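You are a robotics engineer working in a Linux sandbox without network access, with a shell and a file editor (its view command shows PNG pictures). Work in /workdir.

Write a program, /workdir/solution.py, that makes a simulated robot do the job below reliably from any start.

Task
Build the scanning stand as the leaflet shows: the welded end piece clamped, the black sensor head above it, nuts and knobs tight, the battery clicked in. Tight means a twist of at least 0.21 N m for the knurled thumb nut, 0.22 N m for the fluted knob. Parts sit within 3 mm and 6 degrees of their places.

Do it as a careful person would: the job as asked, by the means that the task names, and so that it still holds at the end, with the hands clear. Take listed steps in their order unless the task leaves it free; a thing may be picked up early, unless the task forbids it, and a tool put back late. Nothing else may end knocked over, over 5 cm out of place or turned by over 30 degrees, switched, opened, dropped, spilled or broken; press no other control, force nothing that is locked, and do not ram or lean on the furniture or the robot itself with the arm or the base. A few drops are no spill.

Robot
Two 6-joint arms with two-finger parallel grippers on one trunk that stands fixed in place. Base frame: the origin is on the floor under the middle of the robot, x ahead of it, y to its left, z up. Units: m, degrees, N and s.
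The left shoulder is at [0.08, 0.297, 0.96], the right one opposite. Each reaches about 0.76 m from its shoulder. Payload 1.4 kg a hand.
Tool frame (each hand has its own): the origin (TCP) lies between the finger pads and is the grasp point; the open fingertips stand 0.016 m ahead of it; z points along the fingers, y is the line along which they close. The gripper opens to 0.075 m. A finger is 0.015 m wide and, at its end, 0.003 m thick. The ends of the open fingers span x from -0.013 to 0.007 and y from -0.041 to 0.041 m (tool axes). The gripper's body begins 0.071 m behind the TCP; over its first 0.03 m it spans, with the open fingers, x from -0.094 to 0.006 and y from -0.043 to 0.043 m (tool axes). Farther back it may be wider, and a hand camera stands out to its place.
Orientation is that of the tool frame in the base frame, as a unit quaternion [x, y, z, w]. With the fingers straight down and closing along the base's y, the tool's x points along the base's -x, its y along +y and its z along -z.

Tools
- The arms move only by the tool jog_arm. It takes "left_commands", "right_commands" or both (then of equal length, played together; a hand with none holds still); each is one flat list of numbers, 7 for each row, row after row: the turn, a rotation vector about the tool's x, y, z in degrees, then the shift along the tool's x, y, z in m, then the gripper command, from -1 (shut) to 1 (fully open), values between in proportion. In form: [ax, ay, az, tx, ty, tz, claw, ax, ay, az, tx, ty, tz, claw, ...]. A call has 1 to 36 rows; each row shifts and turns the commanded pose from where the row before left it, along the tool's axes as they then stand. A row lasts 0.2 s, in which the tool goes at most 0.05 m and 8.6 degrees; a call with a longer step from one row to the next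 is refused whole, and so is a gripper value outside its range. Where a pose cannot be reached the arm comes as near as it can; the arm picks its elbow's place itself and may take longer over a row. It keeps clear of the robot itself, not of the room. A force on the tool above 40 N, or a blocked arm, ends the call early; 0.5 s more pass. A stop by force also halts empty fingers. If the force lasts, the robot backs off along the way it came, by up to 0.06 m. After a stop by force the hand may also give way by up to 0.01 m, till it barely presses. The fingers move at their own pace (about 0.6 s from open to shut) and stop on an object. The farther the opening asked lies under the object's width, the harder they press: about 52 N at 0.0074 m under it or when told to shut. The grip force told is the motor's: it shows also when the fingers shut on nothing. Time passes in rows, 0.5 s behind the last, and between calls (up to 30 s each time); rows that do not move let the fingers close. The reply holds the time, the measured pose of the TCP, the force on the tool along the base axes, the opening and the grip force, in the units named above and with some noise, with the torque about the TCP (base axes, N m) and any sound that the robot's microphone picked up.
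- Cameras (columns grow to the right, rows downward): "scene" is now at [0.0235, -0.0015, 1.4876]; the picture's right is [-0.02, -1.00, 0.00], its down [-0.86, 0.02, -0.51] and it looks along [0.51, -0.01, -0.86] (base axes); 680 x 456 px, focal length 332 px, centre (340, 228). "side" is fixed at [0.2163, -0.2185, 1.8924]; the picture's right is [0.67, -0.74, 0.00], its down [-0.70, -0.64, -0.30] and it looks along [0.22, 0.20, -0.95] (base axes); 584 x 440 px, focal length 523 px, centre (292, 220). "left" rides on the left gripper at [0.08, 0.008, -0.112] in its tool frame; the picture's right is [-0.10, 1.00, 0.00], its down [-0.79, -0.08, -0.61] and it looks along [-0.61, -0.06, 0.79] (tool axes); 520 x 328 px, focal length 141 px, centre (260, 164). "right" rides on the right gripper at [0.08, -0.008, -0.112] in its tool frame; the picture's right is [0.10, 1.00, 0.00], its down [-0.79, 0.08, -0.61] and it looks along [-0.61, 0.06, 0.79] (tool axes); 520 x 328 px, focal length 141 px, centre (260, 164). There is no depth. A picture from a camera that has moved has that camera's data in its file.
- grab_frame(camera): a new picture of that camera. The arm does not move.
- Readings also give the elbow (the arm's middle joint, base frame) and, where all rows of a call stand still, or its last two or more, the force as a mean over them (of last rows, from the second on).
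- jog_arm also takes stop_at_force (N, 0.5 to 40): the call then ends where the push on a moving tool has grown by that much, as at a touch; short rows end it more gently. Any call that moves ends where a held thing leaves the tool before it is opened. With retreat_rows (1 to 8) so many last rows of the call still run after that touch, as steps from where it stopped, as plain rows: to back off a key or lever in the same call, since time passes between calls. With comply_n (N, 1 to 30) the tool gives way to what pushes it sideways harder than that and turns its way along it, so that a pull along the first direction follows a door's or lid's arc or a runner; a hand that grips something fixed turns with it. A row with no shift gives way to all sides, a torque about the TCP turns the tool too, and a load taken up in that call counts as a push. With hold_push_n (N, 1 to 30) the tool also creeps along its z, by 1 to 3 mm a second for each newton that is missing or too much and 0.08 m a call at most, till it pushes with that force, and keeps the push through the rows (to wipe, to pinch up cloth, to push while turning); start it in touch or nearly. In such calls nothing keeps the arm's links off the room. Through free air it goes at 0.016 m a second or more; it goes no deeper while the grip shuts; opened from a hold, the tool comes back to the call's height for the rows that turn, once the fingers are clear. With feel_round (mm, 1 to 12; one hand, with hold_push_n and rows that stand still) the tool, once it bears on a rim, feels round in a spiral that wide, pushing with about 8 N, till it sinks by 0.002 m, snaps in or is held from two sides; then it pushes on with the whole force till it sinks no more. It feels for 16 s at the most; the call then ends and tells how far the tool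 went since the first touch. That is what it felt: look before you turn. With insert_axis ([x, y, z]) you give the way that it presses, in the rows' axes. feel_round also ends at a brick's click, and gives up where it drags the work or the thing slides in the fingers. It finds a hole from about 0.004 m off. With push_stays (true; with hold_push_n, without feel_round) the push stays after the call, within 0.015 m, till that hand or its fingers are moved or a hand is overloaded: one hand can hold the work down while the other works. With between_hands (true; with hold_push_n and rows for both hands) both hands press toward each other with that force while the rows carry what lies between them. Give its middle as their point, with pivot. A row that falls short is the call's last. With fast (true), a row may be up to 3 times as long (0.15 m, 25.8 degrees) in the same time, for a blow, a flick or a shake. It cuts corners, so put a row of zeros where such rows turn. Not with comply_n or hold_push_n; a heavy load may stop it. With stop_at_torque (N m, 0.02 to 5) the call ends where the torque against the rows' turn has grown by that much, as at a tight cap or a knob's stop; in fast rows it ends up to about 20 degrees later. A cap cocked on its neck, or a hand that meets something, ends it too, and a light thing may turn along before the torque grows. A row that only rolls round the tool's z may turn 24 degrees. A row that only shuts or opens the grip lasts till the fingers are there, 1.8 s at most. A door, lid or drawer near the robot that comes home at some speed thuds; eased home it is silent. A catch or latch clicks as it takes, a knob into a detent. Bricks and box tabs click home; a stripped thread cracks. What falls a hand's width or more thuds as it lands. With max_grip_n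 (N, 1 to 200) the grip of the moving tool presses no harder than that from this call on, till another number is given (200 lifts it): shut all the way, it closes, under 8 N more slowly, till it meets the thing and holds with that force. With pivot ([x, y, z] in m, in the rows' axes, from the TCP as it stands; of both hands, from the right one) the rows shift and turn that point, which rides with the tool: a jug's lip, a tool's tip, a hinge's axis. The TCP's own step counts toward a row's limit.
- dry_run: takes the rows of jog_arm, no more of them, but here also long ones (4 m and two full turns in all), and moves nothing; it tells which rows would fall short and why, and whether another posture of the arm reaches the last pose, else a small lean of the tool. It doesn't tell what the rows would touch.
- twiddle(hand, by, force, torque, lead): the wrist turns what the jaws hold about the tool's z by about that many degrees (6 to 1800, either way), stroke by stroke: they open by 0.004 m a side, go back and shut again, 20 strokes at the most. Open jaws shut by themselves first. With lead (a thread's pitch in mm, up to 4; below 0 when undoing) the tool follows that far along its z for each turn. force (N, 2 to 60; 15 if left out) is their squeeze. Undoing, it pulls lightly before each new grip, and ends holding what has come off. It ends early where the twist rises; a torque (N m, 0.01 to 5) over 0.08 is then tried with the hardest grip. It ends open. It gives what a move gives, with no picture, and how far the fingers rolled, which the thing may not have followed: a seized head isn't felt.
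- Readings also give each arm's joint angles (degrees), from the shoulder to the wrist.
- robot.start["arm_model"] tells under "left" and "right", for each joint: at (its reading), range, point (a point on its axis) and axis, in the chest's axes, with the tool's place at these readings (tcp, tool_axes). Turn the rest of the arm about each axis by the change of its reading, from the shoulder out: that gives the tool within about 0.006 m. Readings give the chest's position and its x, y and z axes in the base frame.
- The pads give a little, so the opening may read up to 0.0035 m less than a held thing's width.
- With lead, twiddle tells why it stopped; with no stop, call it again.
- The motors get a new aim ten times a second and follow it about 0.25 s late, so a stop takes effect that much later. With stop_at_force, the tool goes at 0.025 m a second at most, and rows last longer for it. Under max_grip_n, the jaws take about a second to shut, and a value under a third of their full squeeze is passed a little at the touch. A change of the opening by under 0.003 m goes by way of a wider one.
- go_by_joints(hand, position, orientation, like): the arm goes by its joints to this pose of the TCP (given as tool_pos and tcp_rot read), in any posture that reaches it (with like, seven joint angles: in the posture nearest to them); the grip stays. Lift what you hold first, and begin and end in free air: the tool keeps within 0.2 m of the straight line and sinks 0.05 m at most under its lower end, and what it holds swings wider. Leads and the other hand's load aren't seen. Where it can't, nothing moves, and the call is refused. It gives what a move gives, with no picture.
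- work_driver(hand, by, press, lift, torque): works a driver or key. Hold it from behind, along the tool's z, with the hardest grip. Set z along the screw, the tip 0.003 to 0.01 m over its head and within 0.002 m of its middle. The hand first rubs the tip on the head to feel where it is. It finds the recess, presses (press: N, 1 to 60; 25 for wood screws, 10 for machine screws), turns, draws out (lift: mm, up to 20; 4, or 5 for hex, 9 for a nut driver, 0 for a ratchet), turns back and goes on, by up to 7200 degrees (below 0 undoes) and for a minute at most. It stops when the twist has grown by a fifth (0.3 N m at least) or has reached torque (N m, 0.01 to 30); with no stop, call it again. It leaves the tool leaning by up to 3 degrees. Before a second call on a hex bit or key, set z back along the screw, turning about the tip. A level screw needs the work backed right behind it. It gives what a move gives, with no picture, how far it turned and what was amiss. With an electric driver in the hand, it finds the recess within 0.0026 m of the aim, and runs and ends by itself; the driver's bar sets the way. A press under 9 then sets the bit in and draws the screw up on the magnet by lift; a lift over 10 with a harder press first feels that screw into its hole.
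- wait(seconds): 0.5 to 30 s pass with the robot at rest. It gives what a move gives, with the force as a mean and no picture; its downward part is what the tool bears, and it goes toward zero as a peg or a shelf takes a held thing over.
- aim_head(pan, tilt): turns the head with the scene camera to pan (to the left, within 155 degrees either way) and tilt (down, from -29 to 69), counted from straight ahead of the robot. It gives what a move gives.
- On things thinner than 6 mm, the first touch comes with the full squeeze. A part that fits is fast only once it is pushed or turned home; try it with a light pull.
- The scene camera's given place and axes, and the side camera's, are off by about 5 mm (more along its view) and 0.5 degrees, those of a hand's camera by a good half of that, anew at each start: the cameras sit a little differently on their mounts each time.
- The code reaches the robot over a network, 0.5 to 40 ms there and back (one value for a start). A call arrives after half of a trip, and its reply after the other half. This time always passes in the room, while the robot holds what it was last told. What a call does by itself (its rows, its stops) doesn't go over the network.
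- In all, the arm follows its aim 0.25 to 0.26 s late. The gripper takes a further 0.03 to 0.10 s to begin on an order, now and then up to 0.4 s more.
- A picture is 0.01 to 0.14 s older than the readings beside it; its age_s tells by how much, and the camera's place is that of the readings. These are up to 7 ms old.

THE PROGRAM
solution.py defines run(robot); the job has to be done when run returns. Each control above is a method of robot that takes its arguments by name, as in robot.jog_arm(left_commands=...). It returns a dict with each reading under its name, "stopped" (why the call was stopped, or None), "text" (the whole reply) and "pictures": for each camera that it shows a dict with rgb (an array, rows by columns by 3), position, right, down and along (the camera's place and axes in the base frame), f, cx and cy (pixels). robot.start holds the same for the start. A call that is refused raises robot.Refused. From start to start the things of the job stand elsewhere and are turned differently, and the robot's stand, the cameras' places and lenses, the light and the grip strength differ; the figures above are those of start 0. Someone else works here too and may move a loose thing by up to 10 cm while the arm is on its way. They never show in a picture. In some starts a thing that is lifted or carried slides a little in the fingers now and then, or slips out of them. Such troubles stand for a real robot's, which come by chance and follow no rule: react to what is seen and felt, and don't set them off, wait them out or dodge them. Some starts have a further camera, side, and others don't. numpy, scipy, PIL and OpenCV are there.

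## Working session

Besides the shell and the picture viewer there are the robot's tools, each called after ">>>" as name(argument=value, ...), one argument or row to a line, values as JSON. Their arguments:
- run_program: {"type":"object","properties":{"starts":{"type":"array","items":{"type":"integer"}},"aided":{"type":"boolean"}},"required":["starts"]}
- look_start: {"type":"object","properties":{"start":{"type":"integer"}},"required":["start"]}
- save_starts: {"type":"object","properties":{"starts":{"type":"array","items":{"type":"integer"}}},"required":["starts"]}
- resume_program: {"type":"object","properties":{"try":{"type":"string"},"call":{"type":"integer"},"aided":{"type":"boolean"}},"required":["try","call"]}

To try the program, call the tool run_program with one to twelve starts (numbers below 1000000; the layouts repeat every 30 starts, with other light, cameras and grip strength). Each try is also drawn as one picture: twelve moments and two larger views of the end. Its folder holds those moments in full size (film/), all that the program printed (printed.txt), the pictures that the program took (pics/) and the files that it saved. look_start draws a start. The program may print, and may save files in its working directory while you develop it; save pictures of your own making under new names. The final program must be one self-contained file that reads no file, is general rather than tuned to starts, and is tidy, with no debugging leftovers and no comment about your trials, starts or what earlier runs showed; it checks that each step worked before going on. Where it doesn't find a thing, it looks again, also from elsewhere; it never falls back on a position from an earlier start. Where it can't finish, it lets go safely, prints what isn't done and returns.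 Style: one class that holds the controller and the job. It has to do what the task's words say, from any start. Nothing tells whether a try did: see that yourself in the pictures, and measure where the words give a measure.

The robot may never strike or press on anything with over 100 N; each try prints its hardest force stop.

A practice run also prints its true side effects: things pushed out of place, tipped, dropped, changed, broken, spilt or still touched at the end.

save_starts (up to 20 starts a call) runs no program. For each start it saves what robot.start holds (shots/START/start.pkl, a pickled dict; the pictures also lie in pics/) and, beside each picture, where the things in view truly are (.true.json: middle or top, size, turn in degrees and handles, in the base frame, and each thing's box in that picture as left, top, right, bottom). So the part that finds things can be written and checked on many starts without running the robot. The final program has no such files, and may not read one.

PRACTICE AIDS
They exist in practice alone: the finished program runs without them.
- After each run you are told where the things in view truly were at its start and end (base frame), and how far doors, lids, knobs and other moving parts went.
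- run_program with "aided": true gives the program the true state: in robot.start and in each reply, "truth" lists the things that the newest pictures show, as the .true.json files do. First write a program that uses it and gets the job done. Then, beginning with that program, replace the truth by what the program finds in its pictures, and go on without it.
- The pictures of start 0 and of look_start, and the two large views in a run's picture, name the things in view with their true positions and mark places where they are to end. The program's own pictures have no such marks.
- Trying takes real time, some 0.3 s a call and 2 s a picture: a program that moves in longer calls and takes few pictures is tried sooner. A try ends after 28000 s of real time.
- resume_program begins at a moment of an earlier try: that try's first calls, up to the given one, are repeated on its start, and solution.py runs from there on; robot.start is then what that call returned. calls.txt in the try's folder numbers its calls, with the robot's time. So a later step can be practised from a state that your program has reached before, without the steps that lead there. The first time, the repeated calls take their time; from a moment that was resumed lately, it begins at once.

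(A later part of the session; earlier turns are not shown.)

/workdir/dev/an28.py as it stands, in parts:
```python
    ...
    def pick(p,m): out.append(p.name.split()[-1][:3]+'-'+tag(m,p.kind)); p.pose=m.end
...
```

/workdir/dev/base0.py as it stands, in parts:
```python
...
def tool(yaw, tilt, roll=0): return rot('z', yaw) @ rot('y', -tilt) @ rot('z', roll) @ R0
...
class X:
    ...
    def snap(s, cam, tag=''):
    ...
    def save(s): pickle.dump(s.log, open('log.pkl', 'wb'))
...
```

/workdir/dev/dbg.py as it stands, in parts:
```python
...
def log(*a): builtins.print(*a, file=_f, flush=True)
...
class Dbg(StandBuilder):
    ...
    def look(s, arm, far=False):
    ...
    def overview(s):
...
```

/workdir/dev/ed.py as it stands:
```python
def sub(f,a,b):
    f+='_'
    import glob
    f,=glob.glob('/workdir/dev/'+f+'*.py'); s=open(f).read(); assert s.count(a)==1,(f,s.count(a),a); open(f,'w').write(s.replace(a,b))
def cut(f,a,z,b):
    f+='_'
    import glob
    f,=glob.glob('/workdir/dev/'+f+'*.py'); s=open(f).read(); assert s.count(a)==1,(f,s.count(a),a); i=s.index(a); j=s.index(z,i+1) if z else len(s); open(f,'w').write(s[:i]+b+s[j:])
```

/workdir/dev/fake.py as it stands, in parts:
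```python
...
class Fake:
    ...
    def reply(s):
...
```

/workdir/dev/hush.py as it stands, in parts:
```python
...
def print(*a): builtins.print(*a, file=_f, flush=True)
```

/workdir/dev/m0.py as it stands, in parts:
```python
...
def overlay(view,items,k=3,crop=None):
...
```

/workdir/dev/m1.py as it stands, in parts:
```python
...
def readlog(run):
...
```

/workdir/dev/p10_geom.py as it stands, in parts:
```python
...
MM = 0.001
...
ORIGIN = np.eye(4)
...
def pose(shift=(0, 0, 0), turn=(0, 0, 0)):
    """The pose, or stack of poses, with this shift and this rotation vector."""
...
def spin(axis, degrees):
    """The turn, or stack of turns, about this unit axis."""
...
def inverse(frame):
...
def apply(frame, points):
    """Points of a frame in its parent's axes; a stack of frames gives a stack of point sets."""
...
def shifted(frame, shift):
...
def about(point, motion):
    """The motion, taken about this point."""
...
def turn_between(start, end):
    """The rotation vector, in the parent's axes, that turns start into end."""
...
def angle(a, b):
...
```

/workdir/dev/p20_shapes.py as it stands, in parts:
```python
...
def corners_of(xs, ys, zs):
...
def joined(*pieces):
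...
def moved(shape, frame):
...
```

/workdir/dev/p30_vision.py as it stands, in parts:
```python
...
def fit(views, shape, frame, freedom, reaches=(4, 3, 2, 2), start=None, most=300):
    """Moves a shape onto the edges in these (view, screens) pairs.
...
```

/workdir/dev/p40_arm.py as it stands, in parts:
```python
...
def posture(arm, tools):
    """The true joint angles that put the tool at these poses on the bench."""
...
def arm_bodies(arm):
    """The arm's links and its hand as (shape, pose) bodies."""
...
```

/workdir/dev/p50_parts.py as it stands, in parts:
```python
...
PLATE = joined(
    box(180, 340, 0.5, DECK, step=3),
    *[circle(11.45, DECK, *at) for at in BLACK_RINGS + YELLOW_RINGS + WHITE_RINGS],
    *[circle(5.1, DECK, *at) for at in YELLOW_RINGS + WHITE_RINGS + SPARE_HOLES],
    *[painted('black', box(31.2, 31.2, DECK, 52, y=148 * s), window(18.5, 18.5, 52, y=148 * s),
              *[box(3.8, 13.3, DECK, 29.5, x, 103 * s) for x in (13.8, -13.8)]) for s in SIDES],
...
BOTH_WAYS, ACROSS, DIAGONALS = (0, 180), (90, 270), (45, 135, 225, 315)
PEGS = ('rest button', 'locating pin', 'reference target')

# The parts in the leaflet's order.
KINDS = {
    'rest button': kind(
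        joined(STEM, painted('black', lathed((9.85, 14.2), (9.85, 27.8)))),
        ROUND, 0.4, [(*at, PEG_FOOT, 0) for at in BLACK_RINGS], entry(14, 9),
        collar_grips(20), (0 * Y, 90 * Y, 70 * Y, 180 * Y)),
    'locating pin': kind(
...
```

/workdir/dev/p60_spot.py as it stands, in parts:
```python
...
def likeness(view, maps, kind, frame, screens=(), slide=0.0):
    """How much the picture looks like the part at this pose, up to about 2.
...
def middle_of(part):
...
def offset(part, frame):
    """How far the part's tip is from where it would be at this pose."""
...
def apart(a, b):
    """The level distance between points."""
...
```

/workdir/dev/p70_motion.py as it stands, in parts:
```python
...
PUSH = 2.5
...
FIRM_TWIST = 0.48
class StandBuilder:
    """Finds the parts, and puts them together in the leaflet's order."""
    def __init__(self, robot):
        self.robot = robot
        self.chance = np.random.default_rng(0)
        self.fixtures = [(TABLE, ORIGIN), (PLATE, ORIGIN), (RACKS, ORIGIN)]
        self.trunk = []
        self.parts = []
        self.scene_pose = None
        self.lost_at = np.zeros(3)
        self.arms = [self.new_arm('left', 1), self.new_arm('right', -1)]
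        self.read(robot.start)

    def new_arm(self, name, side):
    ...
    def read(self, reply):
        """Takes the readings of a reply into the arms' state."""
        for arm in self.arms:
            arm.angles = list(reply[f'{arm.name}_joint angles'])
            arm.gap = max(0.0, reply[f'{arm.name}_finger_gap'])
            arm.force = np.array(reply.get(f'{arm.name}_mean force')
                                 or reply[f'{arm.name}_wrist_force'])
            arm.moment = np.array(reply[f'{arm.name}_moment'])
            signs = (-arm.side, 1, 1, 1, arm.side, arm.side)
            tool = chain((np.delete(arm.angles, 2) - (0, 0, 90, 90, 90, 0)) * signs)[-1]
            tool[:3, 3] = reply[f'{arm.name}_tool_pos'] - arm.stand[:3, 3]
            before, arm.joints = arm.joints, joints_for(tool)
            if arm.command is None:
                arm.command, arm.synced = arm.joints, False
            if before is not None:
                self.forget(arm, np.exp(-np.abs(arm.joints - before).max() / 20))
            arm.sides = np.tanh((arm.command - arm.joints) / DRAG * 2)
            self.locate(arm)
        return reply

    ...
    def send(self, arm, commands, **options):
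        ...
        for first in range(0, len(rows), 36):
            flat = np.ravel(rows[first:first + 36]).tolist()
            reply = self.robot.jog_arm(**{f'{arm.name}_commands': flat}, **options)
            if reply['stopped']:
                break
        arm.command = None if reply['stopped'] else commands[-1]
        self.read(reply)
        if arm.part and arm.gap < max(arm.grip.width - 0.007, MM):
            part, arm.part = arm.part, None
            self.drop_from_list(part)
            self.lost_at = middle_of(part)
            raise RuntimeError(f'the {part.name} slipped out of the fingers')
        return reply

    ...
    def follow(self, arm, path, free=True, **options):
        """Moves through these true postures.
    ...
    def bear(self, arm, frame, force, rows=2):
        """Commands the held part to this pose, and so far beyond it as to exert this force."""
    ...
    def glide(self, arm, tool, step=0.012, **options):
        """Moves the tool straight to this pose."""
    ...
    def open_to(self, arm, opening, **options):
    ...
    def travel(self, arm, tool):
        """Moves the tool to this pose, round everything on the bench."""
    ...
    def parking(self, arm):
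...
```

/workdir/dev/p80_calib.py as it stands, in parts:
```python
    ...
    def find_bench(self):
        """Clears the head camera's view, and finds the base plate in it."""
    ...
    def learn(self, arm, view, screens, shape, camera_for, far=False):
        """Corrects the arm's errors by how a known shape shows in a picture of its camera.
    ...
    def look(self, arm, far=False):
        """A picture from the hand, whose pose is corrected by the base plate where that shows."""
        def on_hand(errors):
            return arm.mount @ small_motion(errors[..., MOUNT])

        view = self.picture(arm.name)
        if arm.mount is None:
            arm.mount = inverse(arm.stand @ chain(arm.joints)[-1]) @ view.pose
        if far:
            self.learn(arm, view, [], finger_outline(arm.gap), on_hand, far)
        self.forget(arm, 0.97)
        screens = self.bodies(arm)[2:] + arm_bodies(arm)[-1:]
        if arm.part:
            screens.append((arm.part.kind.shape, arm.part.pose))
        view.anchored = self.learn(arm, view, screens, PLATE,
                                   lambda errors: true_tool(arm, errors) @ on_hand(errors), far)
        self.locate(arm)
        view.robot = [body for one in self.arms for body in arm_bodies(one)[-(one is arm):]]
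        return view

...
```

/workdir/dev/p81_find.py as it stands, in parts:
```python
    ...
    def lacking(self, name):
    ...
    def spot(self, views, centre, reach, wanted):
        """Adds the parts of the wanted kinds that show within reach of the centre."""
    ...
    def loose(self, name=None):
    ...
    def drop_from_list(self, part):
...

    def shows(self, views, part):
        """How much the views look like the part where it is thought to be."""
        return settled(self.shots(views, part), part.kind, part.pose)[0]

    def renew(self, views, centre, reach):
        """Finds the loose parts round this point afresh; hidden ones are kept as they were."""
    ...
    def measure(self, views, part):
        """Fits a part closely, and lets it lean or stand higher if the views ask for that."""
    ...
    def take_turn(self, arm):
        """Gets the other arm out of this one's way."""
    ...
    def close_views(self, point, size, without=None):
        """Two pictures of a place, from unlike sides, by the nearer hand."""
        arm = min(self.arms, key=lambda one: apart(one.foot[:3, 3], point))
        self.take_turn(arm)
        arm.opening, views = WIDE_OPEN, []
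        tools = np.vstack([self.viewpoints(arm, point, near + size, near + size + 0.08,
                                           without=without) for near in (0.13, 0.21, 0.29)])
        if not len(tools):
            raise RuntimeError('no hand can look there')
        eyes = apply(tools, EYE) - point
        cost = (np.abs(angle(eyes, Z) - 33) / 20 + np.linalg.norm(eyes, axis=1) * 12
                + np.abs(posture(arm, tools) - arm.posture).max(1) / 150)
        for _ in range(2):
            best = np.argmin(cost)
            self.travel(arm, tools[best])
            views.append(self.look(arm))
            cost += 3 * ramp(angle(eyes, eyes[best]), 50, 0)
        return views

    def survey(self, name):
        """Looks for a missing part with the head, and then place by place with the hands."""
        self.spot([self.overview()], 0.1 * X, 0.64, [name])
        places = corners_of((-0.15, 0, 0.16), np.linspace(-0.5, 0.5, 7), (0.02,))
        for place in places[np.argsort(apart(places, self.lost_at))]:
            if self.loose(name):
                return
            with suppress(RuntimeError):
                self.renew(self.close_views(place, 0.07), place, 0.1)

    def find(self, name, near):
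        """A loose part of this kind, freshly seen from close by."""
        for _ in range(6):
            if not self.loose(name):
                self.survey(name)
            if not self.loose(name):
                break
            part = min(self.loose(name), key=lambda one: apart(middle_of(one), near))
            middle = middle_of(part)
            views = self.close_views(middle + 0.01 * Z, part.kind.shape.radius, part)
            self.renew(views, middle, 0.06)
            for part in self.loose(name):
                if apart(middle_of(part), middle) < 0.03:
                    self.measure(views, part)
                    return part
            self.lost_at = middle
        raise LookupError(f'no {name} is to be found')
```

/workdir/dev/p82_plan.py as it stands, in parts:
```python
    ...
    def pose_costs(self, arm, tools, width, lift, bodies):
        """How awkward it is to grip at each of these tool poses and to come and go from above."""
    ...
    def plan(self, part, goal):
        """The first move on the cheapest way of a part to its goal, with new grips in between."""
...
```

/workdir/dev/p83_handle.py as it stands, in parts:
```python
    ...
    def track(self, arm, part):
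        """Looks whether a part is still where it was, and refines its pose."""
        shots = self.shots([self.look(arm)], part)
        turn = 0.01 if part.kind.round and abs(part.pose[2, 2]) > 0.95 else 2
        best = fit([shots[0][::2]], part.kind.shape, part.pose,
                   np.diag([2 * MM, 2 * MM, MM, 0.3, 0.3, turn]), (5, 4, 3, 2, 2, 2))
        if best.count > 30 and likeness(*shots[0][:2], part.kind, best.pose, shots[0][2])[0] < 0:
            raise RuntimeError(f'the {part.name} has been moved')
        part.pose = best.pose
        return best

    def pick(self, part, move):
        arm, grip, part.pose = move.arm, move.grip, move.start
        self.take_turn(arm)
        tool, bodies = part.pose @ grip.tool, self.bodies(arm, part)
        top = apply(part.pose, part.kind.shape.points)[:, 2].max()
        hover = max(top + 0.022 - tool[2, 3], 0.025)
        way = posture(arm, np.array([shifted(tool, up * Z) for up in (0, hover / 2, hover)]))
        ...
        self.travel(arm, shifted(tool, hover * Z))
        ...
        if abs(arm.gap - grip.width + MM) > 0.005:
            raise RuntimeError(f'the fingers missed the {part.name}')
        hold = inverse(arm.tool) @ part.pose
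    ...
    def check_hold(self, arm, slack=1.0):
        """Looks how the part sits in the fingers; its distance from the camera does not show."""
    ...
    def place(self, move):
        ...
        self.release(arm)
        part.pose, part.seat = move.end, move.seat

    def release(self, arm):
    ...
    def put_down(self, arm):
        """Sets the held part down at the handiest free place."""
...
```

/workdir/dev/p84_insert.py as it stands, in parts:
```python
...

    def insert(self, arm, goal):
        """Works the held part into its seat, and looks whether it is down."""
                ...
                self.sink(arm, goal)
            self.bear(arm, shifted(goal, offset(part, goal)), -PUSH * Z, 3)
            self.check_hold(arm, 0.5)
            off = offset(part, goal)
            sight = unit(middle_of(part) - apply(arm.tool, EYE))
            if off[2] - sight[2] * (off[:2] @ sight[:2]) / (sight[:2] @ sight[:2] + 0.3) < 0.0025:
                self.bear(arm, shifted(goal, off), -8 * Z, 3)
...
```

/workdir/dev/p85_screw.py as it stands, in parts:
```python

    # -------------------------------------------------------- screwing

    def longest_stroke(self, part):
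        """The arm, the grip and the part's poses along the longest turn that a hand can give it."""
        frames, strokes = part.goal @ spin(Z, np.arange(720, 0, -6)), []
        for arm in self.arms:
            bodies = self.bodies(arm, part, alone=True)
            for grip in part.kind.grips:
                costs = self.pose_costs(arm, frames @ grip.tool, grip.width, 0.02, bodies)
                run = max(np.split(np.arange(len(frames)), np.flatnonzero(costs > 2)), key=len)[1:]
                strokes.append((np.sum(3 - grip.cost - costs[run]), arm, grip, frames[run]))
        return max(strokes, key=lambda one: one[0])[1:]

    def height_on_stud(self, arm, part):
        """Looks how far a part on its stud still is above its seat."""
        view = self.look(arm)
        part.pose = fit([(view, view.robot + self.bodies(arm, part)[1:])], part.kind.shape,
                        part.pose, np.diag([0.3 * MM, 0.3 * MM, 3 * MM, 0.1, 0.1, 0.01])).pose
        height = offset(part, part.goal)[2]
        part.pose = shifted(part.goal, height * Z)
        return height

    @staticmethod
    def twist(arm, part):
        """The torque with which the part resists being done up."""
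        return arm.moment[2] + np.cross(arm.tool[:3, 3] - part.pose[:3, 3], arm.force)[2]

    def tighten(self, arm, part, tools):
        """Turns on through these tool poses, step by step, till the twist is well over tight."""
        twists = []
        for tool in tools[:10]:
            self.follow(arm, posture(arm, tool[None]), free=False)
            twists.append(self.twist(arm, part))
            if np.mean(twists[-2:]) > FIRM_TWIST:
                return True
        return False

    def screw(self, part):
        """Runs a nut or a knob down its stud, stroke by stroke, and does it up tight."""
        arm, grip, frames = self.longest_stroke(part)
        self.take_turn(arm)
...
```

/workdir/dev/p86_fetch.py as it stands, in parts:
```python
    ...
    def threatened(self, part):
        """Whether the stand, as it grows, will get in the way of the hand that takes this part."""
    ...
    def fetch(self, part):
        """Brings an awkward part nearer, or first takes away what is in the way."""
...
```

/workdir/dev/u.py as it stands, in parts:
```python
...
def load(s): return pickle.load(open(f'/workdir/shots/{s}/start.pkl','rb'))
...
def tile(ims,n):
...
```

```bash
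cd /workdir && ls runs && ls runs/026_start1 && tail -60 runs/026_start1/out.txt | cut -c1-200
```

```text
003_start1
004_start0
005_start0
006_start20
006_start28
006_start3
007_start3
008_start28
008_start3
009_start1
010_start10
010_start12
010_start15
010_start19
010_start21
010_start24
010_start26
010_start4
011_start15
011_start26
012_start15
013_start15
013_start21
013_start24
014_start1
014_start8
014_start9
015_start1
016_start1
017_start1
018_start1
019_start1
020_start1
021_start1
022_start1
022_start8
022_start9
023_start1
024_start1
025_start1
026_start1
calls.txt
film
film.png
log.pkl
out.txt
pics
printed.txt
solution.py
state1004.pkl
state495.pkl
state533.pkl
state609.pkl
state649.pkl
state759.pkl
state792.pkl
state828.pkl
state868.pkl
state924.pkl
state963.pkl
  look#103 r [-0.3 -0.3 -0.3 -0.0  0.2  0.1]
  height 0.0 t1838 [(0.933, -142.0)]
  look#104 r [ 0.0 -0.3 -0.1 -0.0  0.0 -0.0]
  height -0.0 t1853 [(0.933, -144.0)]
  !! n1095 stopped in row 27 (right hand): the held thing left the tool; the commanded pose is now the measured one | stopped in row 27 (right hand): the held thing left the tool; the commanded pose i
  look#105 r [ 0.3 -0.2 -0.1  0.1 -0.0 -0.1]
  height -0.3 t1868 [(0.933, -145.0)]
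  look#106 r [ 0.2 -0.2 -0.2  0.0 -0.0  0.0]
  height -0.3 t1883 [(0.933, -148.0)]
  look#107 r [-0.1 -0.1  0.1  0.0  0.1 -0.0]
  height -0.2 t1898 [(0.933, -149.0)]
  look#108 r [ 0.0  0.2  0.1  0.1 -0.1  0.1]
  height -0.0 t1912 [(0.933, -150.0)]
  look#109 r [ 0.0 -0.2  0.1  0.1  0.1 -0.1]
  height 0.0 t1926 [(0.933, -151.0)]
  look#110 r [ 0.0 -0.2 -0.0  0.1 -0.0 -0.1]
  height -0.3 t1940 [(0.933, -152.0)]
  look#111 r [-0.0 -0.2 -0.1 -0.0 -0.0  0.0]
  height -0.2 t1955 [(0.933, -153.0)]
  look#112 r [ 0.2  0.2 -0.1  0.0 -0.1  0.1]
  height 0.2 t1969 [(0.933, -154.0)]
  look#113 r [-0.1  0.1  0.2  0.0  0.1  0.0]
  height 0.2 t1983 [(0.933, -155.0)]
  look#114 r [-0.0  0.0  0.0 -0.1  0.1  0.0]
  height -0.1 t1998 [(0.933, -156.0)]
  look#115 r [-0.1  0.1 -0.2 -0.0  0.1  0.1]
  height -0.3 t2012 [(0.933, -157.0)]
  look#116 r [-0.3  0.4  0.3  0.1  0.0  0.1]
  height -0.3 t2028 [(0.933, -158.0)]
  look#117 r [-0.3  0.8  0.3  0.1 -0.0  0.1]
  height 0.1 t2043 [(0.933, -159.0)]
  look#118 r [-0.6  0.5 -0.1  0.0  0.2  0.1]
  height -0.5 t2058 [(0.933, -160.0)]
  look#119 r [-0.3  0.6 -0.3  0.1  0.0  0.1]
  height -0.7 t2073 [(0.933, -160.0)]
  look#120 r [-0.5  0.6  0.2  0.0  0.1  0.1]
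  height 0.3 t2090 [(0.933, -161.0)]
  look#121 r [-0.4  0.1 -0.3 -0.0  0.1  0.1]
  height -0.2 t2104 [(0.933, -162.0)]
  look#122 r [-0.4  0.5  0.2  0.0  0.1  0.1]
  height 0.2 t2119 [(0.933, -163.0)]
  look#123 r [-0.5  0.6  0.2  0.0  0.1  0.1]
  height -0.3 t2134 [(0.933, -163.0)]
  look#124 r [-0.1  0.3 -0.2 -0.0  0.0  0.1]
  height 0.3 t2148 [(0.933, -164.0)]
  RAISED screw the fluted knob does not get tight
Traceback (most recent call last):
  File "solution.py", line 1829, in run
    try: job(s,list(KINDS))
         ~~~^^^^^^^^^^^^^^^
  File "solution.py", line 1821, in job
    if part.kind.thread: s.checkpoint(); s.screw(part)
                                         ~~~~~~~^^^^^^
  File "solution.py", line 1804, in call
    try: out = getattr(StandBuilder, name)(s, *a, **k)
               ~~~~~~~~~~~~~~~~~~~~~~~~~~~^^^^^^^^^^^^
  File "solution.py", line 1731, in screw
    raise RuntimeError(f'the {part.name} does not get tight')
RuntimeError: the fluted knob does not get tight
```

View /workdir/start0/pics/000_scene.png

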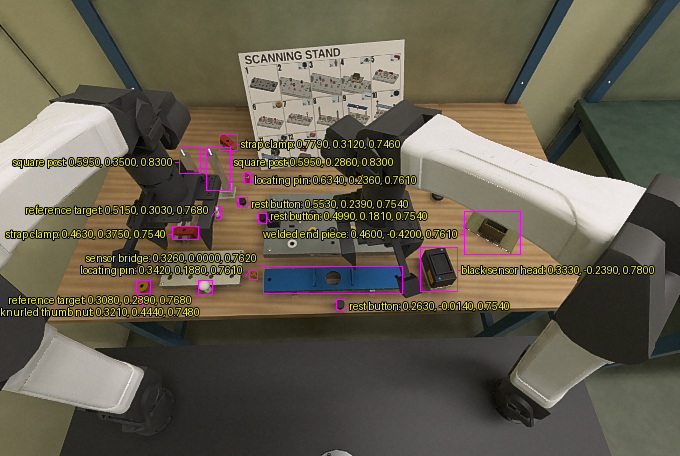

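```bash
cd /workdir && grep -n "CHECKPOINT\|^screw\|^find\|^pick\|^place" runs/026_start1/out.txt | cut -c1-110 | head -70; sed -n '/CHECKPOINT 1004/,+50p' runs/026_start1/out.txt | cut -c1-120
```

```text
1:CHECKPOINT 495
2:find n495 t706 knurled thumb nut [  0.0 -84.0  49.0]
8:pick n501 t714 knurled thumb nut right grip[ -4.5   0.0  17.7   0.0 153.0   0.0] -> [ -0.0 -84.0  56.5  -0.0
13:place n513 t737 gap 26.6 force [-0.4 -0.6 -2.6] hold err [ 3.5 -0.0  0.6 -0.0  0.5  0.0]
35:CHECKPOINT 533
36:screw n533 t758 knurled thumb nut
62:CHECKPOINT 609
63:find n609 t974 knurled thumb nut [ 0.0 84.0 49.0]
69:pick n617 t986 knurled thumb nut left grip[ -2.2   0.0  18.7   0.0 171.0   0.0] -> [  0.0  84.0  56.5   0.0
74:place n627 t1000 gap 26.0 force [-0.4 -0.7 -2.7] hold err [-0.3  0.0 -0.8  0.0  0.0  0.0]
98:CHECKPOINT 649
99:screw n649 t1022 knurled thumb nut
159:CHECKPOINT 759
160:find n759 t1280 reference target [  62.0 -100.0    8.0]
166:pick n765 t1288 reference target left grip[ -6.4   0.0  48.9   0.0 135.0   0.0] -> [  62.0 -100.0    8.0  
171:place n773 t1298 gap 22.4 force [ 1.1  0.2 -2.5] hold err [-1.6 -0.0 -0.7 -0.0 -0.1  0.0]
192:CHECKPOINT 792
193:find n792 t1319 reference target [-62.0 100.0   8.0]
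199:pick n798 t1333 reference target left grip[ -2.2   0.0  51.7   0.0 171.0   0.0] -> [-62.0 100.0   8.0   0.
204:place n807 t1347 gap 22.0 force [ 1.0 -1.2 -2.7] hold err [ 0.9  0.0 -0.0  0.0 -0.1  0.0]
227:CHECKPOINT 828
228:find n828 t1368 square post [   0.0 -148.0   22.0]
234:pick n834 t1378 square post left grip[ -0.6   0.0  99.2   0.0 126.0   0.0] -> [  -0.0 -148.0   22.0   -0.0
240:place n843 t1390 gap 17.6 force [-0.1 -0.2 -4.0] hold err [ 0.4  0.0 -0.7 -0.0  0.1  0.0]
269:CHECKPOINT 868
270:find n868 t1417 square post [  0.0 148.0  22.0]
276:pick n874 t1426 square post left grip[ -0.9   0.0  99.5   0.0 153.0   0.0] -> [ -0.0 148.0  22.0   0.0   0
282:place n884 t1442 gap 17.6 force [ 1.3 -0.4 -3.5] hold err [ 3.7  0.0  1.0 -0.0  0.7  0.0]
326:CHECKPOINT 924
327:find n924 t1484 sensor bridge [  0.0   0.0 174.0]
333:pick n932 t1497 sensor bridge right grip[ -3.2   0.0   7.6   0.0 144.0   0.0] -> [  0.0   0.0 174.0   0.0 
339:place n942 t1510 gap 55.6 force [-0.6  1.0 -6.1] hold err [-1.7 -0.0 -0.5 -0.0 -0.1 -0.0]
364:CHECKPOINT 963
365:find n963 t1531 fluted knob [   0.0 -148.0  184.0]
371:pick n969 t1542 fluted knob right grip[ -4.1   0.0  18.8   0.0 153.0   0.0] -> [  -0.0 -148.0  190.0    0.
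376:place n978 t1557 gap 32.2 force [-0.1 -0.2 -3.1] hold err [-0.1 -0.0  0.6 -0.0 -0.1  0.0]
404:CHECKPOINT 1004
405:screw n1004 t1583 fluted knob
CHECKPOINT 1004
screw n1004 t1583 fluted knob
  look#87 r [-0.1 -0.5  0.1  0.0  0.1  0.1]
  height 6.8 t1591 [(0.94, -78.0)]
  look#88 r [ 0.1 -0.2 -0.2  0.0  0.0  0.1]
  height 7.0 t1605 [(0.94, 132.0)]
  look#89 r [ 0.1 -0.4 -0.3  0.0 -0.0  0.0]
  height 6.2 t1620 [(0.939, -18.0)]
  look#90 r [-0.2 -0.6 -0.1  0.1  0.1  0.1]
  height 5.8 t1635 [(0.939, -167.0)]
  look#91 r [ 0.0 -0.3 -0.2  0.1 -0.0  0.1]
  height 5.0 t1652 [(0.938, 43.0)]
  look#92 r [ 0.4 -0.2 -0.2  0.1 -0.1  0.0]
  height 4.5 t1667 [(0.938, -106.0)]
  look#93 r [ 0.1 -0.4 -0.2  0.1  0.0  0.0]
  height 4.4 t1683 [(0.937, 104.0)]
  look#94 r [ 0.0 -0.1 -0.2  0.0  0.1  0.1]
  height 3.5 t1698 [(0.937, -45.0)]
  look#95 r [ 0.4 -0.2 -0.2  0.0 -0.1  0.0]
  height 2.8 t1714 [(0.936, 166.0)]
  look#96 r [ 0.2 -0.1 -0.0  0.1 -0.0 -0.0]
  height 2.6 t1729 [(0.936, 17.0)]
  look#97 r [ 0.0 -0.2 -0.2 -0.0 -0.0 -0.0]
  height 2.1 t1744 [(0.935, -133.0)]
  look#98 r [ 0.1 -0.2 -0.3 -0.0 -0.1  0.1]
  height 1.4 t1759 [(0.935, 78.0)]
  look#99 r [-0.3 -0.1 -0.1 -0.1  0.2  0.0]
  height 1.0 t1774 [(0.934, -71.0)]
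  look#100 r [ 0.1  0.0 -0.0  0.0 -0.1  0.1]
  height 0.6 t1793 [(0.934, 140.0)]
  look#101 r [-0.2  0.1  0.0 -0.0  0.1  0.0]
  height 0.2 t1809 [(0.933, -10.0)]
  look#102 r [ 0.0 -0.2 -0.1  0.0  0.0  0.0]
  height -0.1 t1824 [(0.933, -138.0)]
  look#103 r [-0.3 -0.3 -0.3 -0.0  0.2  0.1]
  height 0.0 t1838 [(0.933, -142.0)]
  look#104 r [ 0.0 -0.3 -0.1 -0.0  0.0 -0.0]
  height -0.0 t1853 [(0.933, -144.0)]
  !! n1095 stopped in row 27 (right hand): the held thing left the tool; the commanded pose is now the measured one | st
  look#105 r [ 0.3 -0.2 -0.1  0.1 -0.0 -0.1]
  height -0.3 t1868 [(0.933, -145.0)]
  look#106 r [ 0.2 -0.2 -0.2  0.0 -0.0  0.0]
  height -0.3 t1883 [(0.933, -148.0)]
  look#107 r [-0.1 -0.1  0.1  0.0  0.1 -0.0]
  height -0.2 t1898 [(0.933, -149.0)]
  look#108 r [ 0.0  0.2  0.1  0.1 -0.1  0.1]
  height -0.0 t1912 [(0.933, -150.0)]
  look#109 r [ 0.0 -0.2  0.1  0.1  0.1 -0.1]
  height 0.0 t1926 [(0.933, -151.0)]
  look#110 r [ 0.0 -0.2 -0.0  0.1 -0.0 -0.1]
  height -0.3 t1940 [(0.933, -152.0)]
```

```bash
cd /workdir && sed -n '/CHECKPOINT 533/,/CHECKPOINT 609/p' runs/026_start1/out.txt | cut -c1-140 | grep -v look; cat dev/an35.py; sed -n '/def overlay/,/def locate/p' dev/m0.py
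```

```text
CHECKPOINT 533
screw n533 t758 knurled thumb nut
  height 7.2 t765 [(0.805, 125.0)]
  height 6.3 t787 [(0.804, -102.0)]
  height 5.6 t809 [(0.803, 30.0)]
  height 4.8 t831 [(0.802, 164.0)]
  height 4.2 t852 [(0.801, -62.0)]
  height 3.5 t872 [(0.801, 71.0)]
  height 2.6 t894 [(0.8, -159.0)]
  height 1.6 t915 [(0.799, -20.0)]
  height 1.2 t936 [(0.798, 115.0)]
  height 0.1 t957 [(0.797, -111.0)]
  !! n603 stopped in row 4 (right hand): the torque grew by the amount asked; the commanded pose is now the measured one | stopped in row 4 
  twist 0.74
  !! n606 None | right hand out of reach, approached as far as the arm can: row 1 (row 1: the arm can't take that pose from this posture; sh
  height -0.1 t972 [(0.797, 62.0)]
CHECKPOINT 609
exec(open('m1.py').read())
L=readlog('026_start1')
def fn(t,r,w,l,x,h,rr): return joined(box(324,56,0,t,step=3),circle(r,t),*[joined(box(w,l,t,h,x*s),circle(rr,t,148*s)) for s in SIDES])
P=dict(t=8,r=18,w=5,l=40,x=43,h=16,rr=4.4)
items=[]
for k in (71,72,73,74,75,76,77,78):
    v=full(L[k]); F=[p[1] for p in L[max(k,73)].parts if p[0]=='sensor bridge'][0]
    if k<75: F=pose((-.156,0,.014),90*Z)
    b=fit([(v,v.robot)],fn(**P),F,np.diag([2*MM,2*MM,2*MM,.5,.5,.5]),(5,4,3,2,2)); print(six(b.pose),b.found); items.append((v,b.pose,v.robot))
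P=tune(items,fn,P,3,2,np.diag([1*MM,1*MM,1*MM,.2,.2,.2]))
ims=[overlay(v,[(fn(**P),F,s)],3,(F[:3,3],200)) for v,F,s in items[1::3]]
def fk(r0,h0,R,h1,r2,h2): return joined(lathed((r0,0),(r0,h0)),lathed((R,h0),(R,h1),(r2,h2),(3,22)))
Q=dict(r0=8,h0=7,R=16.5,h1=18,r2=11,h2=20.5); items=[]
for k in (79,80,81,82,88,95,104,110):
    v=full(L[k]); t=min([t for l in L[k-1:k+1] for t in l.truth if t['name']=='fluted knob'][::-1] or [dict(centre=[.646,-.292,.751])],key=lambda t:np.linalg.norm((t['centre']-bench(1)-v.arm.tool[:3,3])[:2]))
    F=pose(t['centre']-bench(1)-.011*Z); b=fit([(v,v.robot)],fk(**Q),F,np.diag([3*MM,3*MM,1*MM,.1,.1,.1]),(5,4,3,2,2)); print(six(b.pose)-six(F),b.found); items.append((v,b.pose,v.robot))
Q=tune(items,fk,Q,3,1.5,np.diag([1*MM,1*MM,.5*MM,.2,.2,.2]))
u.save('a',u.tile(ims+[overlay(v,[(fk(**Q),F,s)],7,(F[:3,3]+.01*Z,200)) for v,F,s in items[1::2][:3]],3))
def overlay(view,items,k=3,crop=None):
    im=cv2.resize(view.rgb,None,fx=k,fy=k,interpolation=cv2.INTER_CUBIC); im=(255*(im.clip(0,255)/255)**.7).astype(np.uint8)
    for sh,fr,scr in items:
        pl,_=outline(view,sh,fr,scr,1500)
        for p in project(view,apply(fr,pl))[0]:
            x,y=np.round((p+.5)*k-.5).astype(int); im[y:y+1+(k>4),x:x+1+(k>4)]=(0,255,0)
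    if crop is not None:
        c,h=crop; x,y=((project(view,c)[0]+.5)*k).astype(int); im=cv2.getRectSubPix(im,(2*h,2*h),(int(x),int(y)))
    return im
def locate(view,sh,F,scr,sig=(.012,3.5),n=4000):
```

```bash
cd /workdir/dev && cat > an39.py <<'E'
exec(open('m1.py').read())
import os
for run in sorted(os.listdir('../runs')):
    if not os.path.exists(f'../runs/{run}/log.pkl') or run<'010': continue
    try: L=readlog(run)
    except Exception as e: continue
    for k,l in enumerate(L):
        if not hasattr(l,'parts') or not hasattr(l,'pose'): continue
        for p in l.parts:
            if p[0] in('battery','black sensor head'):
                c=apply(p[1],KINDS[p[0]].shape.middle); loc=apply(inverse(l.pose),c); d=np.linalg.norm(loc)
                if d<.2 and loc[2]>.08: print(run,k,p[0],round(d,3),loc)
E
OMP_NUM_THREADS=1 python3 an39.py | head -40
```

```text
010_start10 9 black sensor head 0.178 [-0.12 -0.02  0.13]
010_start15 32 black sensor head 0.175 [ 0.03 -0.15  0.09]
010_start21 41 black sensor head 0.189 [-0.04 -0.12  0.14]
010_start24 9 black sensor head 0.165 [-0.13  0.01  0.10]
014_start1 22 battery 0.188 [-0.02 -0.13  0.13]
014_start1 23 battery 0.178 [-0.02 -0.13  0.12]
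014_start1 24 battery 0.174 [-0.02 -0.13  0.12]
014_start9 35 black sensor head 0.191 [-0.13 -0.04  0.14]
022_start1 20 battery 0.191 [-0.02 -0.14  0.13]
022_start1 21 battery 0.195 [-0.02 -0.14  0.14]
022_start1 22 battery 0.167 [-0.02 -0.12  0.11]
022_start8 13 black sensor head 0.143 [-0.07 -0.08  0.09]
026_start1 8 battery 0.17 [-0.06 -0.13  0.09]
026_start1 9 battery 0.172 [-0.06 -0.13  0.09]
026_start1 10 battery 0.171 [-0.06 -0.13  0.09]
026_start1 11 battery 0.172 [-0.06 -0.13  0.09]
026_start1 12 battery 0.171 [-0.06 -0.13  0.09]
026_start1 13 battery 0.172 [-0.06 -0.13  0.09]
026_start1 14 battery 0.171 [-0.06 -0.13  0.09]
026_start1 15 battery 0.169 [-0.06 -0.13  0.09]
026_start1 16 battery 0.17 [-0.06 -0.13  0.09]
026_start1 17 battery 0.169 [-0.06 -0.13  0.09]
026_start1 62 battery 0.194 [ 0.13 -0.12  0.08]
026_start1 79 black sensor head 0.152 [ 0.12 -0.02  0.09]
```

```bash
cd /workdir/dev && rm -f ../v/* && cat > an40.py <<'E'
exec(open('m1.py').read())
ims=[]
for run,k,name in [('010_start15',32,'black sensor head'),('010_start21',41,'black sensor head'),('022_start8',13,'black sensor head'),('014_start1',24,'battery'),('022_start1',22,'battery'),('026_start1',62,'battery')]:
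    l=readlog(run)[k]; v=Record(**vars(l)); v.rgb=cv2.imdecode(l.png,1).astype(np.float32); K=KINDS[name]
    F=[p[1] for p in l.parts if p[0]==name][0]
    ims.append(overlay(v,[],3 if name!='battery' else 5,(apply(F,K.shape.middle),200)))
u.save('a',u.tile(ims,3))
E
OMP_NUM_THREADS=1 python3 an40.py; python3 - <<'E'
import json
for s in (0,1,2,3):
    for t in json.load(open(f'/workdir/shots/{s}/pics/000_scene.true.json')):
        if 'batt' in t['name'] or 'head' in t['name']: print(s,t)
E
```

```text
Traceback (most recent call last):
  File "<stdin>", line 4, in <module>
TypeError: string indices must be integers, not 'str'
```

View /workdir/v/a.png

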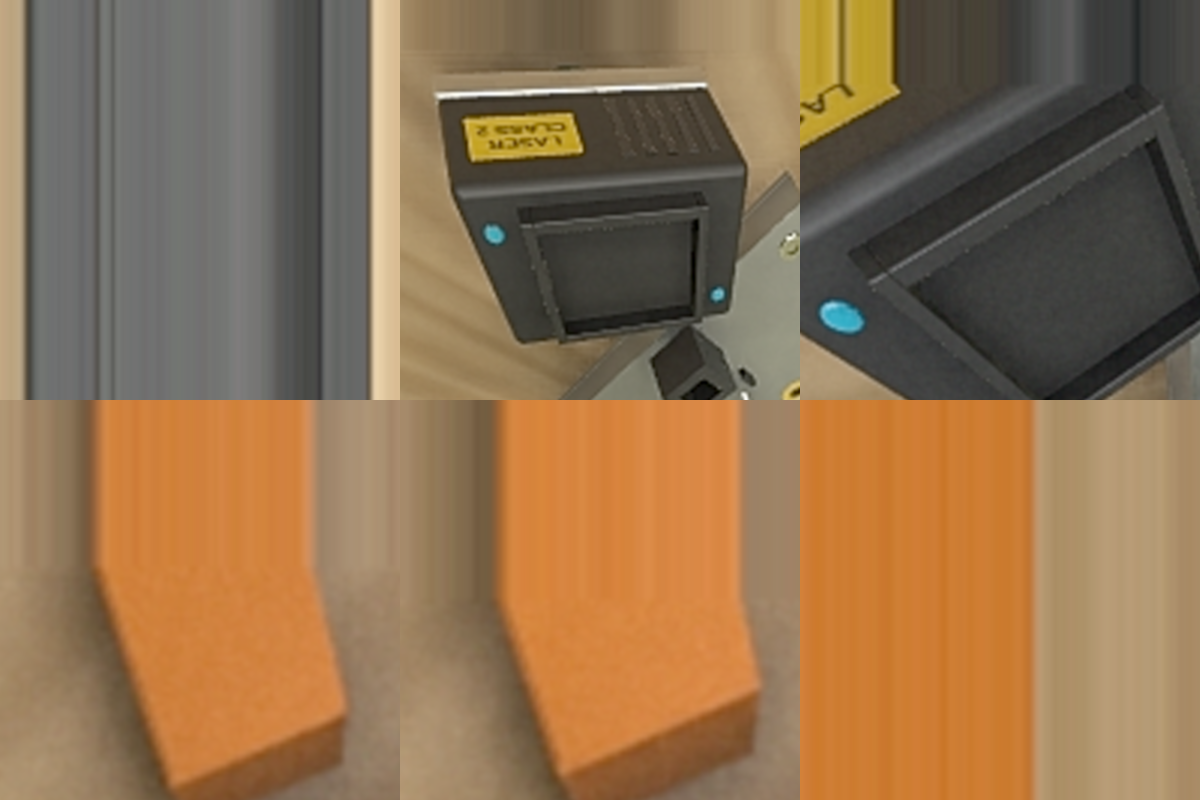

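```bash
cd /workdir/dev && cp -r /workdir/dev /workdir/dev_bak5 && cat > /tmp/e.py <<'E'
from ed import *
cut('p81','    def survey(self, name):',None,'''    def survey(self, name):
        """Looks for a missing part with the head, and then place by place with the hands."""
        missing, known = self.lacking(name), len(self.parts)
        self.spot([self.overview()], 0.1 * X, 0.64, [name])
        hints = [middle_of(part) for part in self.parts[known:]]
        grid = corners_of((-0.15, 0, 0.16), np.linspace(-0.5, 0.5, 7), (0.02,))
        for place in [*hints, *grid[np.argsort(apart(grid, self.lost_at))]]:
            with suppress(LookupError):
                self.renew(self.close_views(place, 0.06), place, 0.1)
            if self.lacking(name) < missing:
                return
        raise RuntimeError(f'a {name} is nowhere to be seen')

    def inspect(self, part):
        """The part as it shows now, from close by, where it was last seen."""
        middle = self.lost_at = middle_of(part)
        views = self.close_views(middle + 0.01 * Z, part.kind.shape.radius, part)
        self.renew(views, middle, 0.06)
        for fresh in sorted(self.loose(part.name), key=lambda one: apart(middle_of(one), middle)):
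            if apart(middle_of(fresh), middle) < 0.04:
                self.measure(views, fresh)
                return fresh
        raise RuntimeError(f'the {part.name} is not where it was')

    def find(self, name, near):
        """The loose part of this kind that lies nearest to a point, freshly measured."""
        if self.lacking(name):
            self.survey(name)
        return self.inspect(min(self.loose(name), key=lambda one: apart(middle_of(one), near)))

''')
sub('p81',"raise RuntimeError('no hand can look there')","raise LookupError('no hand can look there')")
sub('p80','''        """A picture from the hand, whose pose is corrected by the base plate where that shows."""''','''        """A picture from the hand, whose pose is corrected by what shows of the stand."""''')
sub('p80','''        screens = self.bodies(arm)[2:] + arm_bodies(arm)[-1:]
''','''        marks = [part for part in self.parts if part.seat is not None and part.name in CARRIERS]
        stand = joined(PLATE, *[moved(part.kind.shape, part.pose) for part in marks])
        screens = [(shape, frame) for shape, frame in self.bodies(arm)[2:] + arm_bodies(arm)[-1:]
                   if not any(frame is part.pose for part in marks)]
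''')
sub('p80','self.learn(arm, view, screens, PLATE,','self.learn(arm, view, screens, stand,')
sub('p50',"PEGS = ('rest button', 'locating pin', 'reference target')\n","PEGS = ('rest button', 'locating pin', 'reference target')\nCARRIERS = ('sensor bridge', 'black sensor head')\n")
sub('p70',"        self.lost_at = np.zeros(3)\n","        self.lost_at = np.zeros(3)\n        self.carrier = ORIGIN\n        self.clicked = False\n")
sub('p70','''        """Takes the readings of a reply into the arms' state."""
''','''        """Takes the readings of a reply into the arms' state."""
        self.clicked |= 'click' in reply.get('text', '')
''')
sub('p70','''            part, arm.part = arm.part, None
            self.drop_from_list(part)
            self.lost_at = middle_of(part)
            raise RuntimeError(f'the {part.name} slipped out of the fingers')
''','''            part, arm.part = arm.part, None
            self.lose(part, 'slipped out of the fingers')
''')
sub('p81','''    def shows(self, views, part):''','''    def lose(self, part, how):
        """Notes that a part has to be looked for anew, and ends the step under way."""
        self.drop_from_list(part)
        self.lost_at = middle_of(part)
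        raise RuntimeError(f'the {part.name} {how}')

    def shows(self, views, part):''')
sub('p83',"            raise RuntimeError(f'the {part.name} has been moved')","            self.lose(part, 'has been moved')")
sub('p83',"            raise RuntimeError(f'the fingers missed the {part.name}')","            self.lose(part, 'is not between the fingers')")
sub('p83','''        part.pose, part.seat = move.end, move.seat
''','''        part.pose = move.end
        if move.seat is not None:
            self.confirm(arm, part)
            part.seat = move.seat

    def sitting(self, views, part):
        """The part's measured pose if the views show it where it is meant to be, else None."""
        shots = self.shots(views, part)
        best = fit([shot[::2] for shot in shots], part.kind.shape, part.pose,
                   np.diag([1.5 * MM, 1.5 * MM, 3 * MM, 2, 2, 0.01 if part.kind.round else 2]),
                   (5, 4, 3, 2, 2, 2))
        score = np.mean([likeness(view, maps, part.kind, best.pose, screens)[0]
                         for view, maps, screens in shots])
        near = (np.linalg.norm(offset(part, best.pose)) < 0.003
                and np.linalg.norm(turn_between(part.pose, best.pose)) < 5.5)
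        self.note = score, best
        return best.pose if near and score > 0.1 else None

    def confirm(self, arm, part):
        """Looks whether a part sits in its seat; one that carries others is measured for them."""
        if part.name not in CARRIERS and self.sitting([self.look(arm)], part) is not None:
            return
        seen = self.sitting(self.close_views(middle_of(part), part.kind.shape.radius, part), part)
        if seen is None:
            raise RuntimeError(f'the {part.name} does not sit in its place')
        if part.name in CARRIERS:
            level = pose((seen - part.pose)[:3, 3] * (1, 1, 0), turn_between(part.pose, seen) * Z)
            change = about(part.pose[:3, 3], level)
            part.pose, self.carrier = change @ part.pose, change @ self.carrier
''')
sub('p84','''            self.bear(arm, shifted(goal, offset(part, goal)), -PUSH * Z, 3)
            self.check_hold(arm, 0.5)
''','''            self.bear(arm, shifted(goal, offset(part, goal)), -PUSH * Z, 3)
            self.check_hold(arm, 0.5)
            if part.name == 'battery' and self.snap(arm, goal):
                return
''')
sub('p84','''    def insert(self, arm, goal):''','''    def snap(self, arm, goal):
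        """Presses the held part down harder and harder, till it is heard to click home."""
        for force in range(8, 33, 4):
            if not self.clicked:
                self.bear(arm, shifted(goal, offset(arm.part, goal)), -force * Z, 3)
        return self.clicked

    def insert(self, arm, goal):''')
sub('p84','''        part = arm.part
        for attempt in range(10):''','''        part, self.clicked = arm.part, False
        for attempt in range(10):''')
open('p85_screw.py','w').write('''    # -------------------------------------------------------- screwing

    def longest_stroke(self, part, seat):
        """The arm, the grip and the part's poses along the best turn that a hand can give it."""
        frames, strokes = seat @ spin(Z, np.arange(720, 0, -8)), []
        for arm in self.arms:
            bodies = self.bodies(arm, part, alone=True)
            for grip in part.kind.grips:
                costs = self.pose_costs(arm, frames @ grip.tool, grip.width, 0.02, bodies)
                run = max(np.split(np.arange(len(frames)), np.flatnonzero(costs > 2.5)), key=len)
                worth = 4 - grip.cost - (angle(grip.tool[:3, 2], -Z) / 40) ** 2
                strokes.append((np.sum(worth - costs[run[1:]]), arm, grip, frames[run[1:]]))
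        return max(strokes, key=lambda one: one[0])[1:]

    def height_on_stud(self, arm, part, seat):
        """Looks how far a part on its stud still is above its seat."""
        view = self.look(arm)
        part.pose = fit([(view, view.robot + self.bodies(arm, part)[1:])], part.kind.shape,
                        part.pose, np.diag([0.3 * MM, 0.3 * MM, 3 * MM, 0.1, 0.1, 0.01])).pose
        height = np.clip(offset(part, seat)[2], -MM, part.kind.thread + 0.004)
        part.pose = shifted(seat, height * Z)
        return height

    @staticmethod
    def twist(arm, part):
        """The torque with which the part resists being done up."""
        return arm.moment[2] + np.cross(arm.tool[:3, 3] - part.pose[:3, 3], arm.force)[2]

    def tighten(self, arm, part, path):
        """Turns along this path till the twist is well over tight; the steps taken, else 0."""
        twists = [0] * 5
        for step in path:
            self.follow(arm, np.array([step, step]), free=False)
            twists.append(self.twist(arm, part))
            if np.mean(twists[-2:]) > FIRM_TWIST or np.mean(twists[-5:]) > 0.8 * FIRM_TWIST:
                return len(twists) - 5
        return 0

    def screw(self, part, seat):
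        """Runs a nut or a knob down its stud with a light grip, and does it up with a hard one."""
        arm, grip, frames = self.longest_stroke(part, seat)
        self.take_turn(arm)
        arm.opening, heights = grip.width + 0.009, [np.inf] * 4
        self.travel(arm, shifted(frames[0], offset(part, seat) + 0.025 * Z) @ grip.tool)
        self.glide(arm, shifted(frames[0], offset(part, seat)) @ grip.tool)
        for _ in range(600 // len(frames)):
            heights.append(self.height_on_stud(arm, part, seat))
            down = heights[-1] < 0.5 * MM or heights[-5] - heights[-1] < 0.04 * MM * len(frames)
            back, path = (posture(arm, shifted(frames, (heights[-1] - lower) * Z) @ grip.tool)
                          for lower in (0, 2 * MM))
            self.open_to(arm, 0, max_grip_n=200 if down else 20)
            if abs(arm.gap - grip.width + MM) > 0.005:
                self.lose(part, 'is not on its stud')
            if down:
                steps = self.tighten(arm, part, path)
            else:
                steps = 0
                self.follow(arm, path, free=False)
            if steps and heights[-1] > 0.004:
                self.follow(arm, back[steps - 1::-1], free=False)
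                steps = 1
            elif steps:
                self.follow(arm, back[[max(steps - 2, 0)]], free=False)
                self.open_to(arm, grip.width + 0.009)
                part.pose = seat
                return self.glide(arm, shifted(arm.tool, 0.03 * Z))
            self.open_to(arm, grip.width + 0.009)
            self.follow(arm, back[steps - 1::-1], free=False)
        raise RuntimeError(f'the {part.name} does not get tight')

''')
open('p87_job.py','w').write('''
    # -------------------------------------------------------- building

    def let_go(self, arm):
        """Lowers the held part till it touches something, and opens the fingers."""
        drop = apply(arm.part.pose, arm.part.kind.shape.points)[:, 2].min()
        with suppress(*self.mishaps):
            self.glide(arm, shifted(arm.tool, -drop * Z), free=False, stop_at_force=8)
        if arm.part:
            self.release(arm)

    def recover(self):
        """After a mishap: frees the fingers, draws the hands up and puts down what they hold."""
        for arm in self.arms:
            for _ in range(3):
                with suppress(*self.mishaps):
                    if not arm.part and arm.opening < arm.gap + 0.002:
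                        self.open_to(arm, arm.gap + 0.012, max_grip_n=200)
                    if arm.tool[2, 3] < self.parking(arm)[2, 3] - 0.01:
                        self.glide(arm, shifted(arm.tool, 0.03 * Z), step=0.006, free=False)
                if not arm.part:
                    break
                with suppress(*self.mishaps):
                    self.put_down(arm)
            if arm.part:
                with suppress(*self.mishaps):
                    self.let_go(arm)

    def persist(self, step, *details, tries=7):
        """Does a step, and again after each mishap; tells whether it came off."""
        for _ in range(tries):
            try:
                step(*details)
                return True
            except self.mishaps as mishap:
                print(f'Mishap: {mishap}.')
                self.recover()
        return False

    def lay_out(self, name):
        """Finds all parts of a kind, and fetches those that the growing stand would shut in."""
        for _ in range(10):
            if self.lacking(name):
                self.survey(name)
            elif part := next((one for one in self.loose(name) if self.threatened(one)), None):
                self.fetch(self.inspect(part))
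            else:
                return

    def fit_part(self, name, number):
        """Brings a part into its seat, by as many moves as that takes, and makes it fast."""
        kind = KINDS[name]
        seat = self.carrier @ kind.seats[number]
        goal = Record(pose=shifted(seat, kind.thread * Z), depth=kind.depth, seat=number, cost=0)
        near = seat[:3, 3]
        for _ in range(12):
            for part in self.parts:
                if (part.name, part.seat) == (name, number):
                    return self.screw(part, seat) if kind.thread else None
            part = self.find(name, near)
            move = self.plan(part, goal)
            if move:
                self.pick(part, move)
                self.place(move)
            else:
                self.fetch(part)
            near = middle_of(part)
        raise RuntimeError(f'the {name} cannot be brought to its seat')

    def prepare(self):
        self.spot([self.find_bench()], 0.1 * X, 0.64, KINDS)

    def build(self):
        """Does the whole job, and prints what is left undone."""
        steps = [(name, number) for name in KINDS for number in range(len(KINDS[name].seats))]
        if self.persist(self.prepare) and all(self.persist(self.calibrate, arm)
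                                              for arm in self.arms):
            for name in KINDS:
                self.persist(self.lay_out, name, tries=3)
            while steps and self.persist(self.fit_part, *steps[0]):
                steps.pop(0)
        for arm in self.arms:
            self.persist(self.park, arm, tries=3)
        for name, number in steps:
            print(f'Not done: {name} {number + 1} is not fitted.')


def run(robot):
    StandBuilder(robot).build()
''')
E
python3 /tmp/e.py 2>&1 || PYTHONPATH=. python3 /tmp/e.py; tail -3 p81_find.py | cat -A | tail -3
```

```text
Traceback (most recent call last):
  File "/tmp/e.py", line 1, in <module>
    from ed import *
ModuleNotFoundError: No module named 'ed'
            self.survey(name)$
        return self.inspect(min(self.loose(name), key=lambda one: apart(middle_of(one), near)))$
$
```

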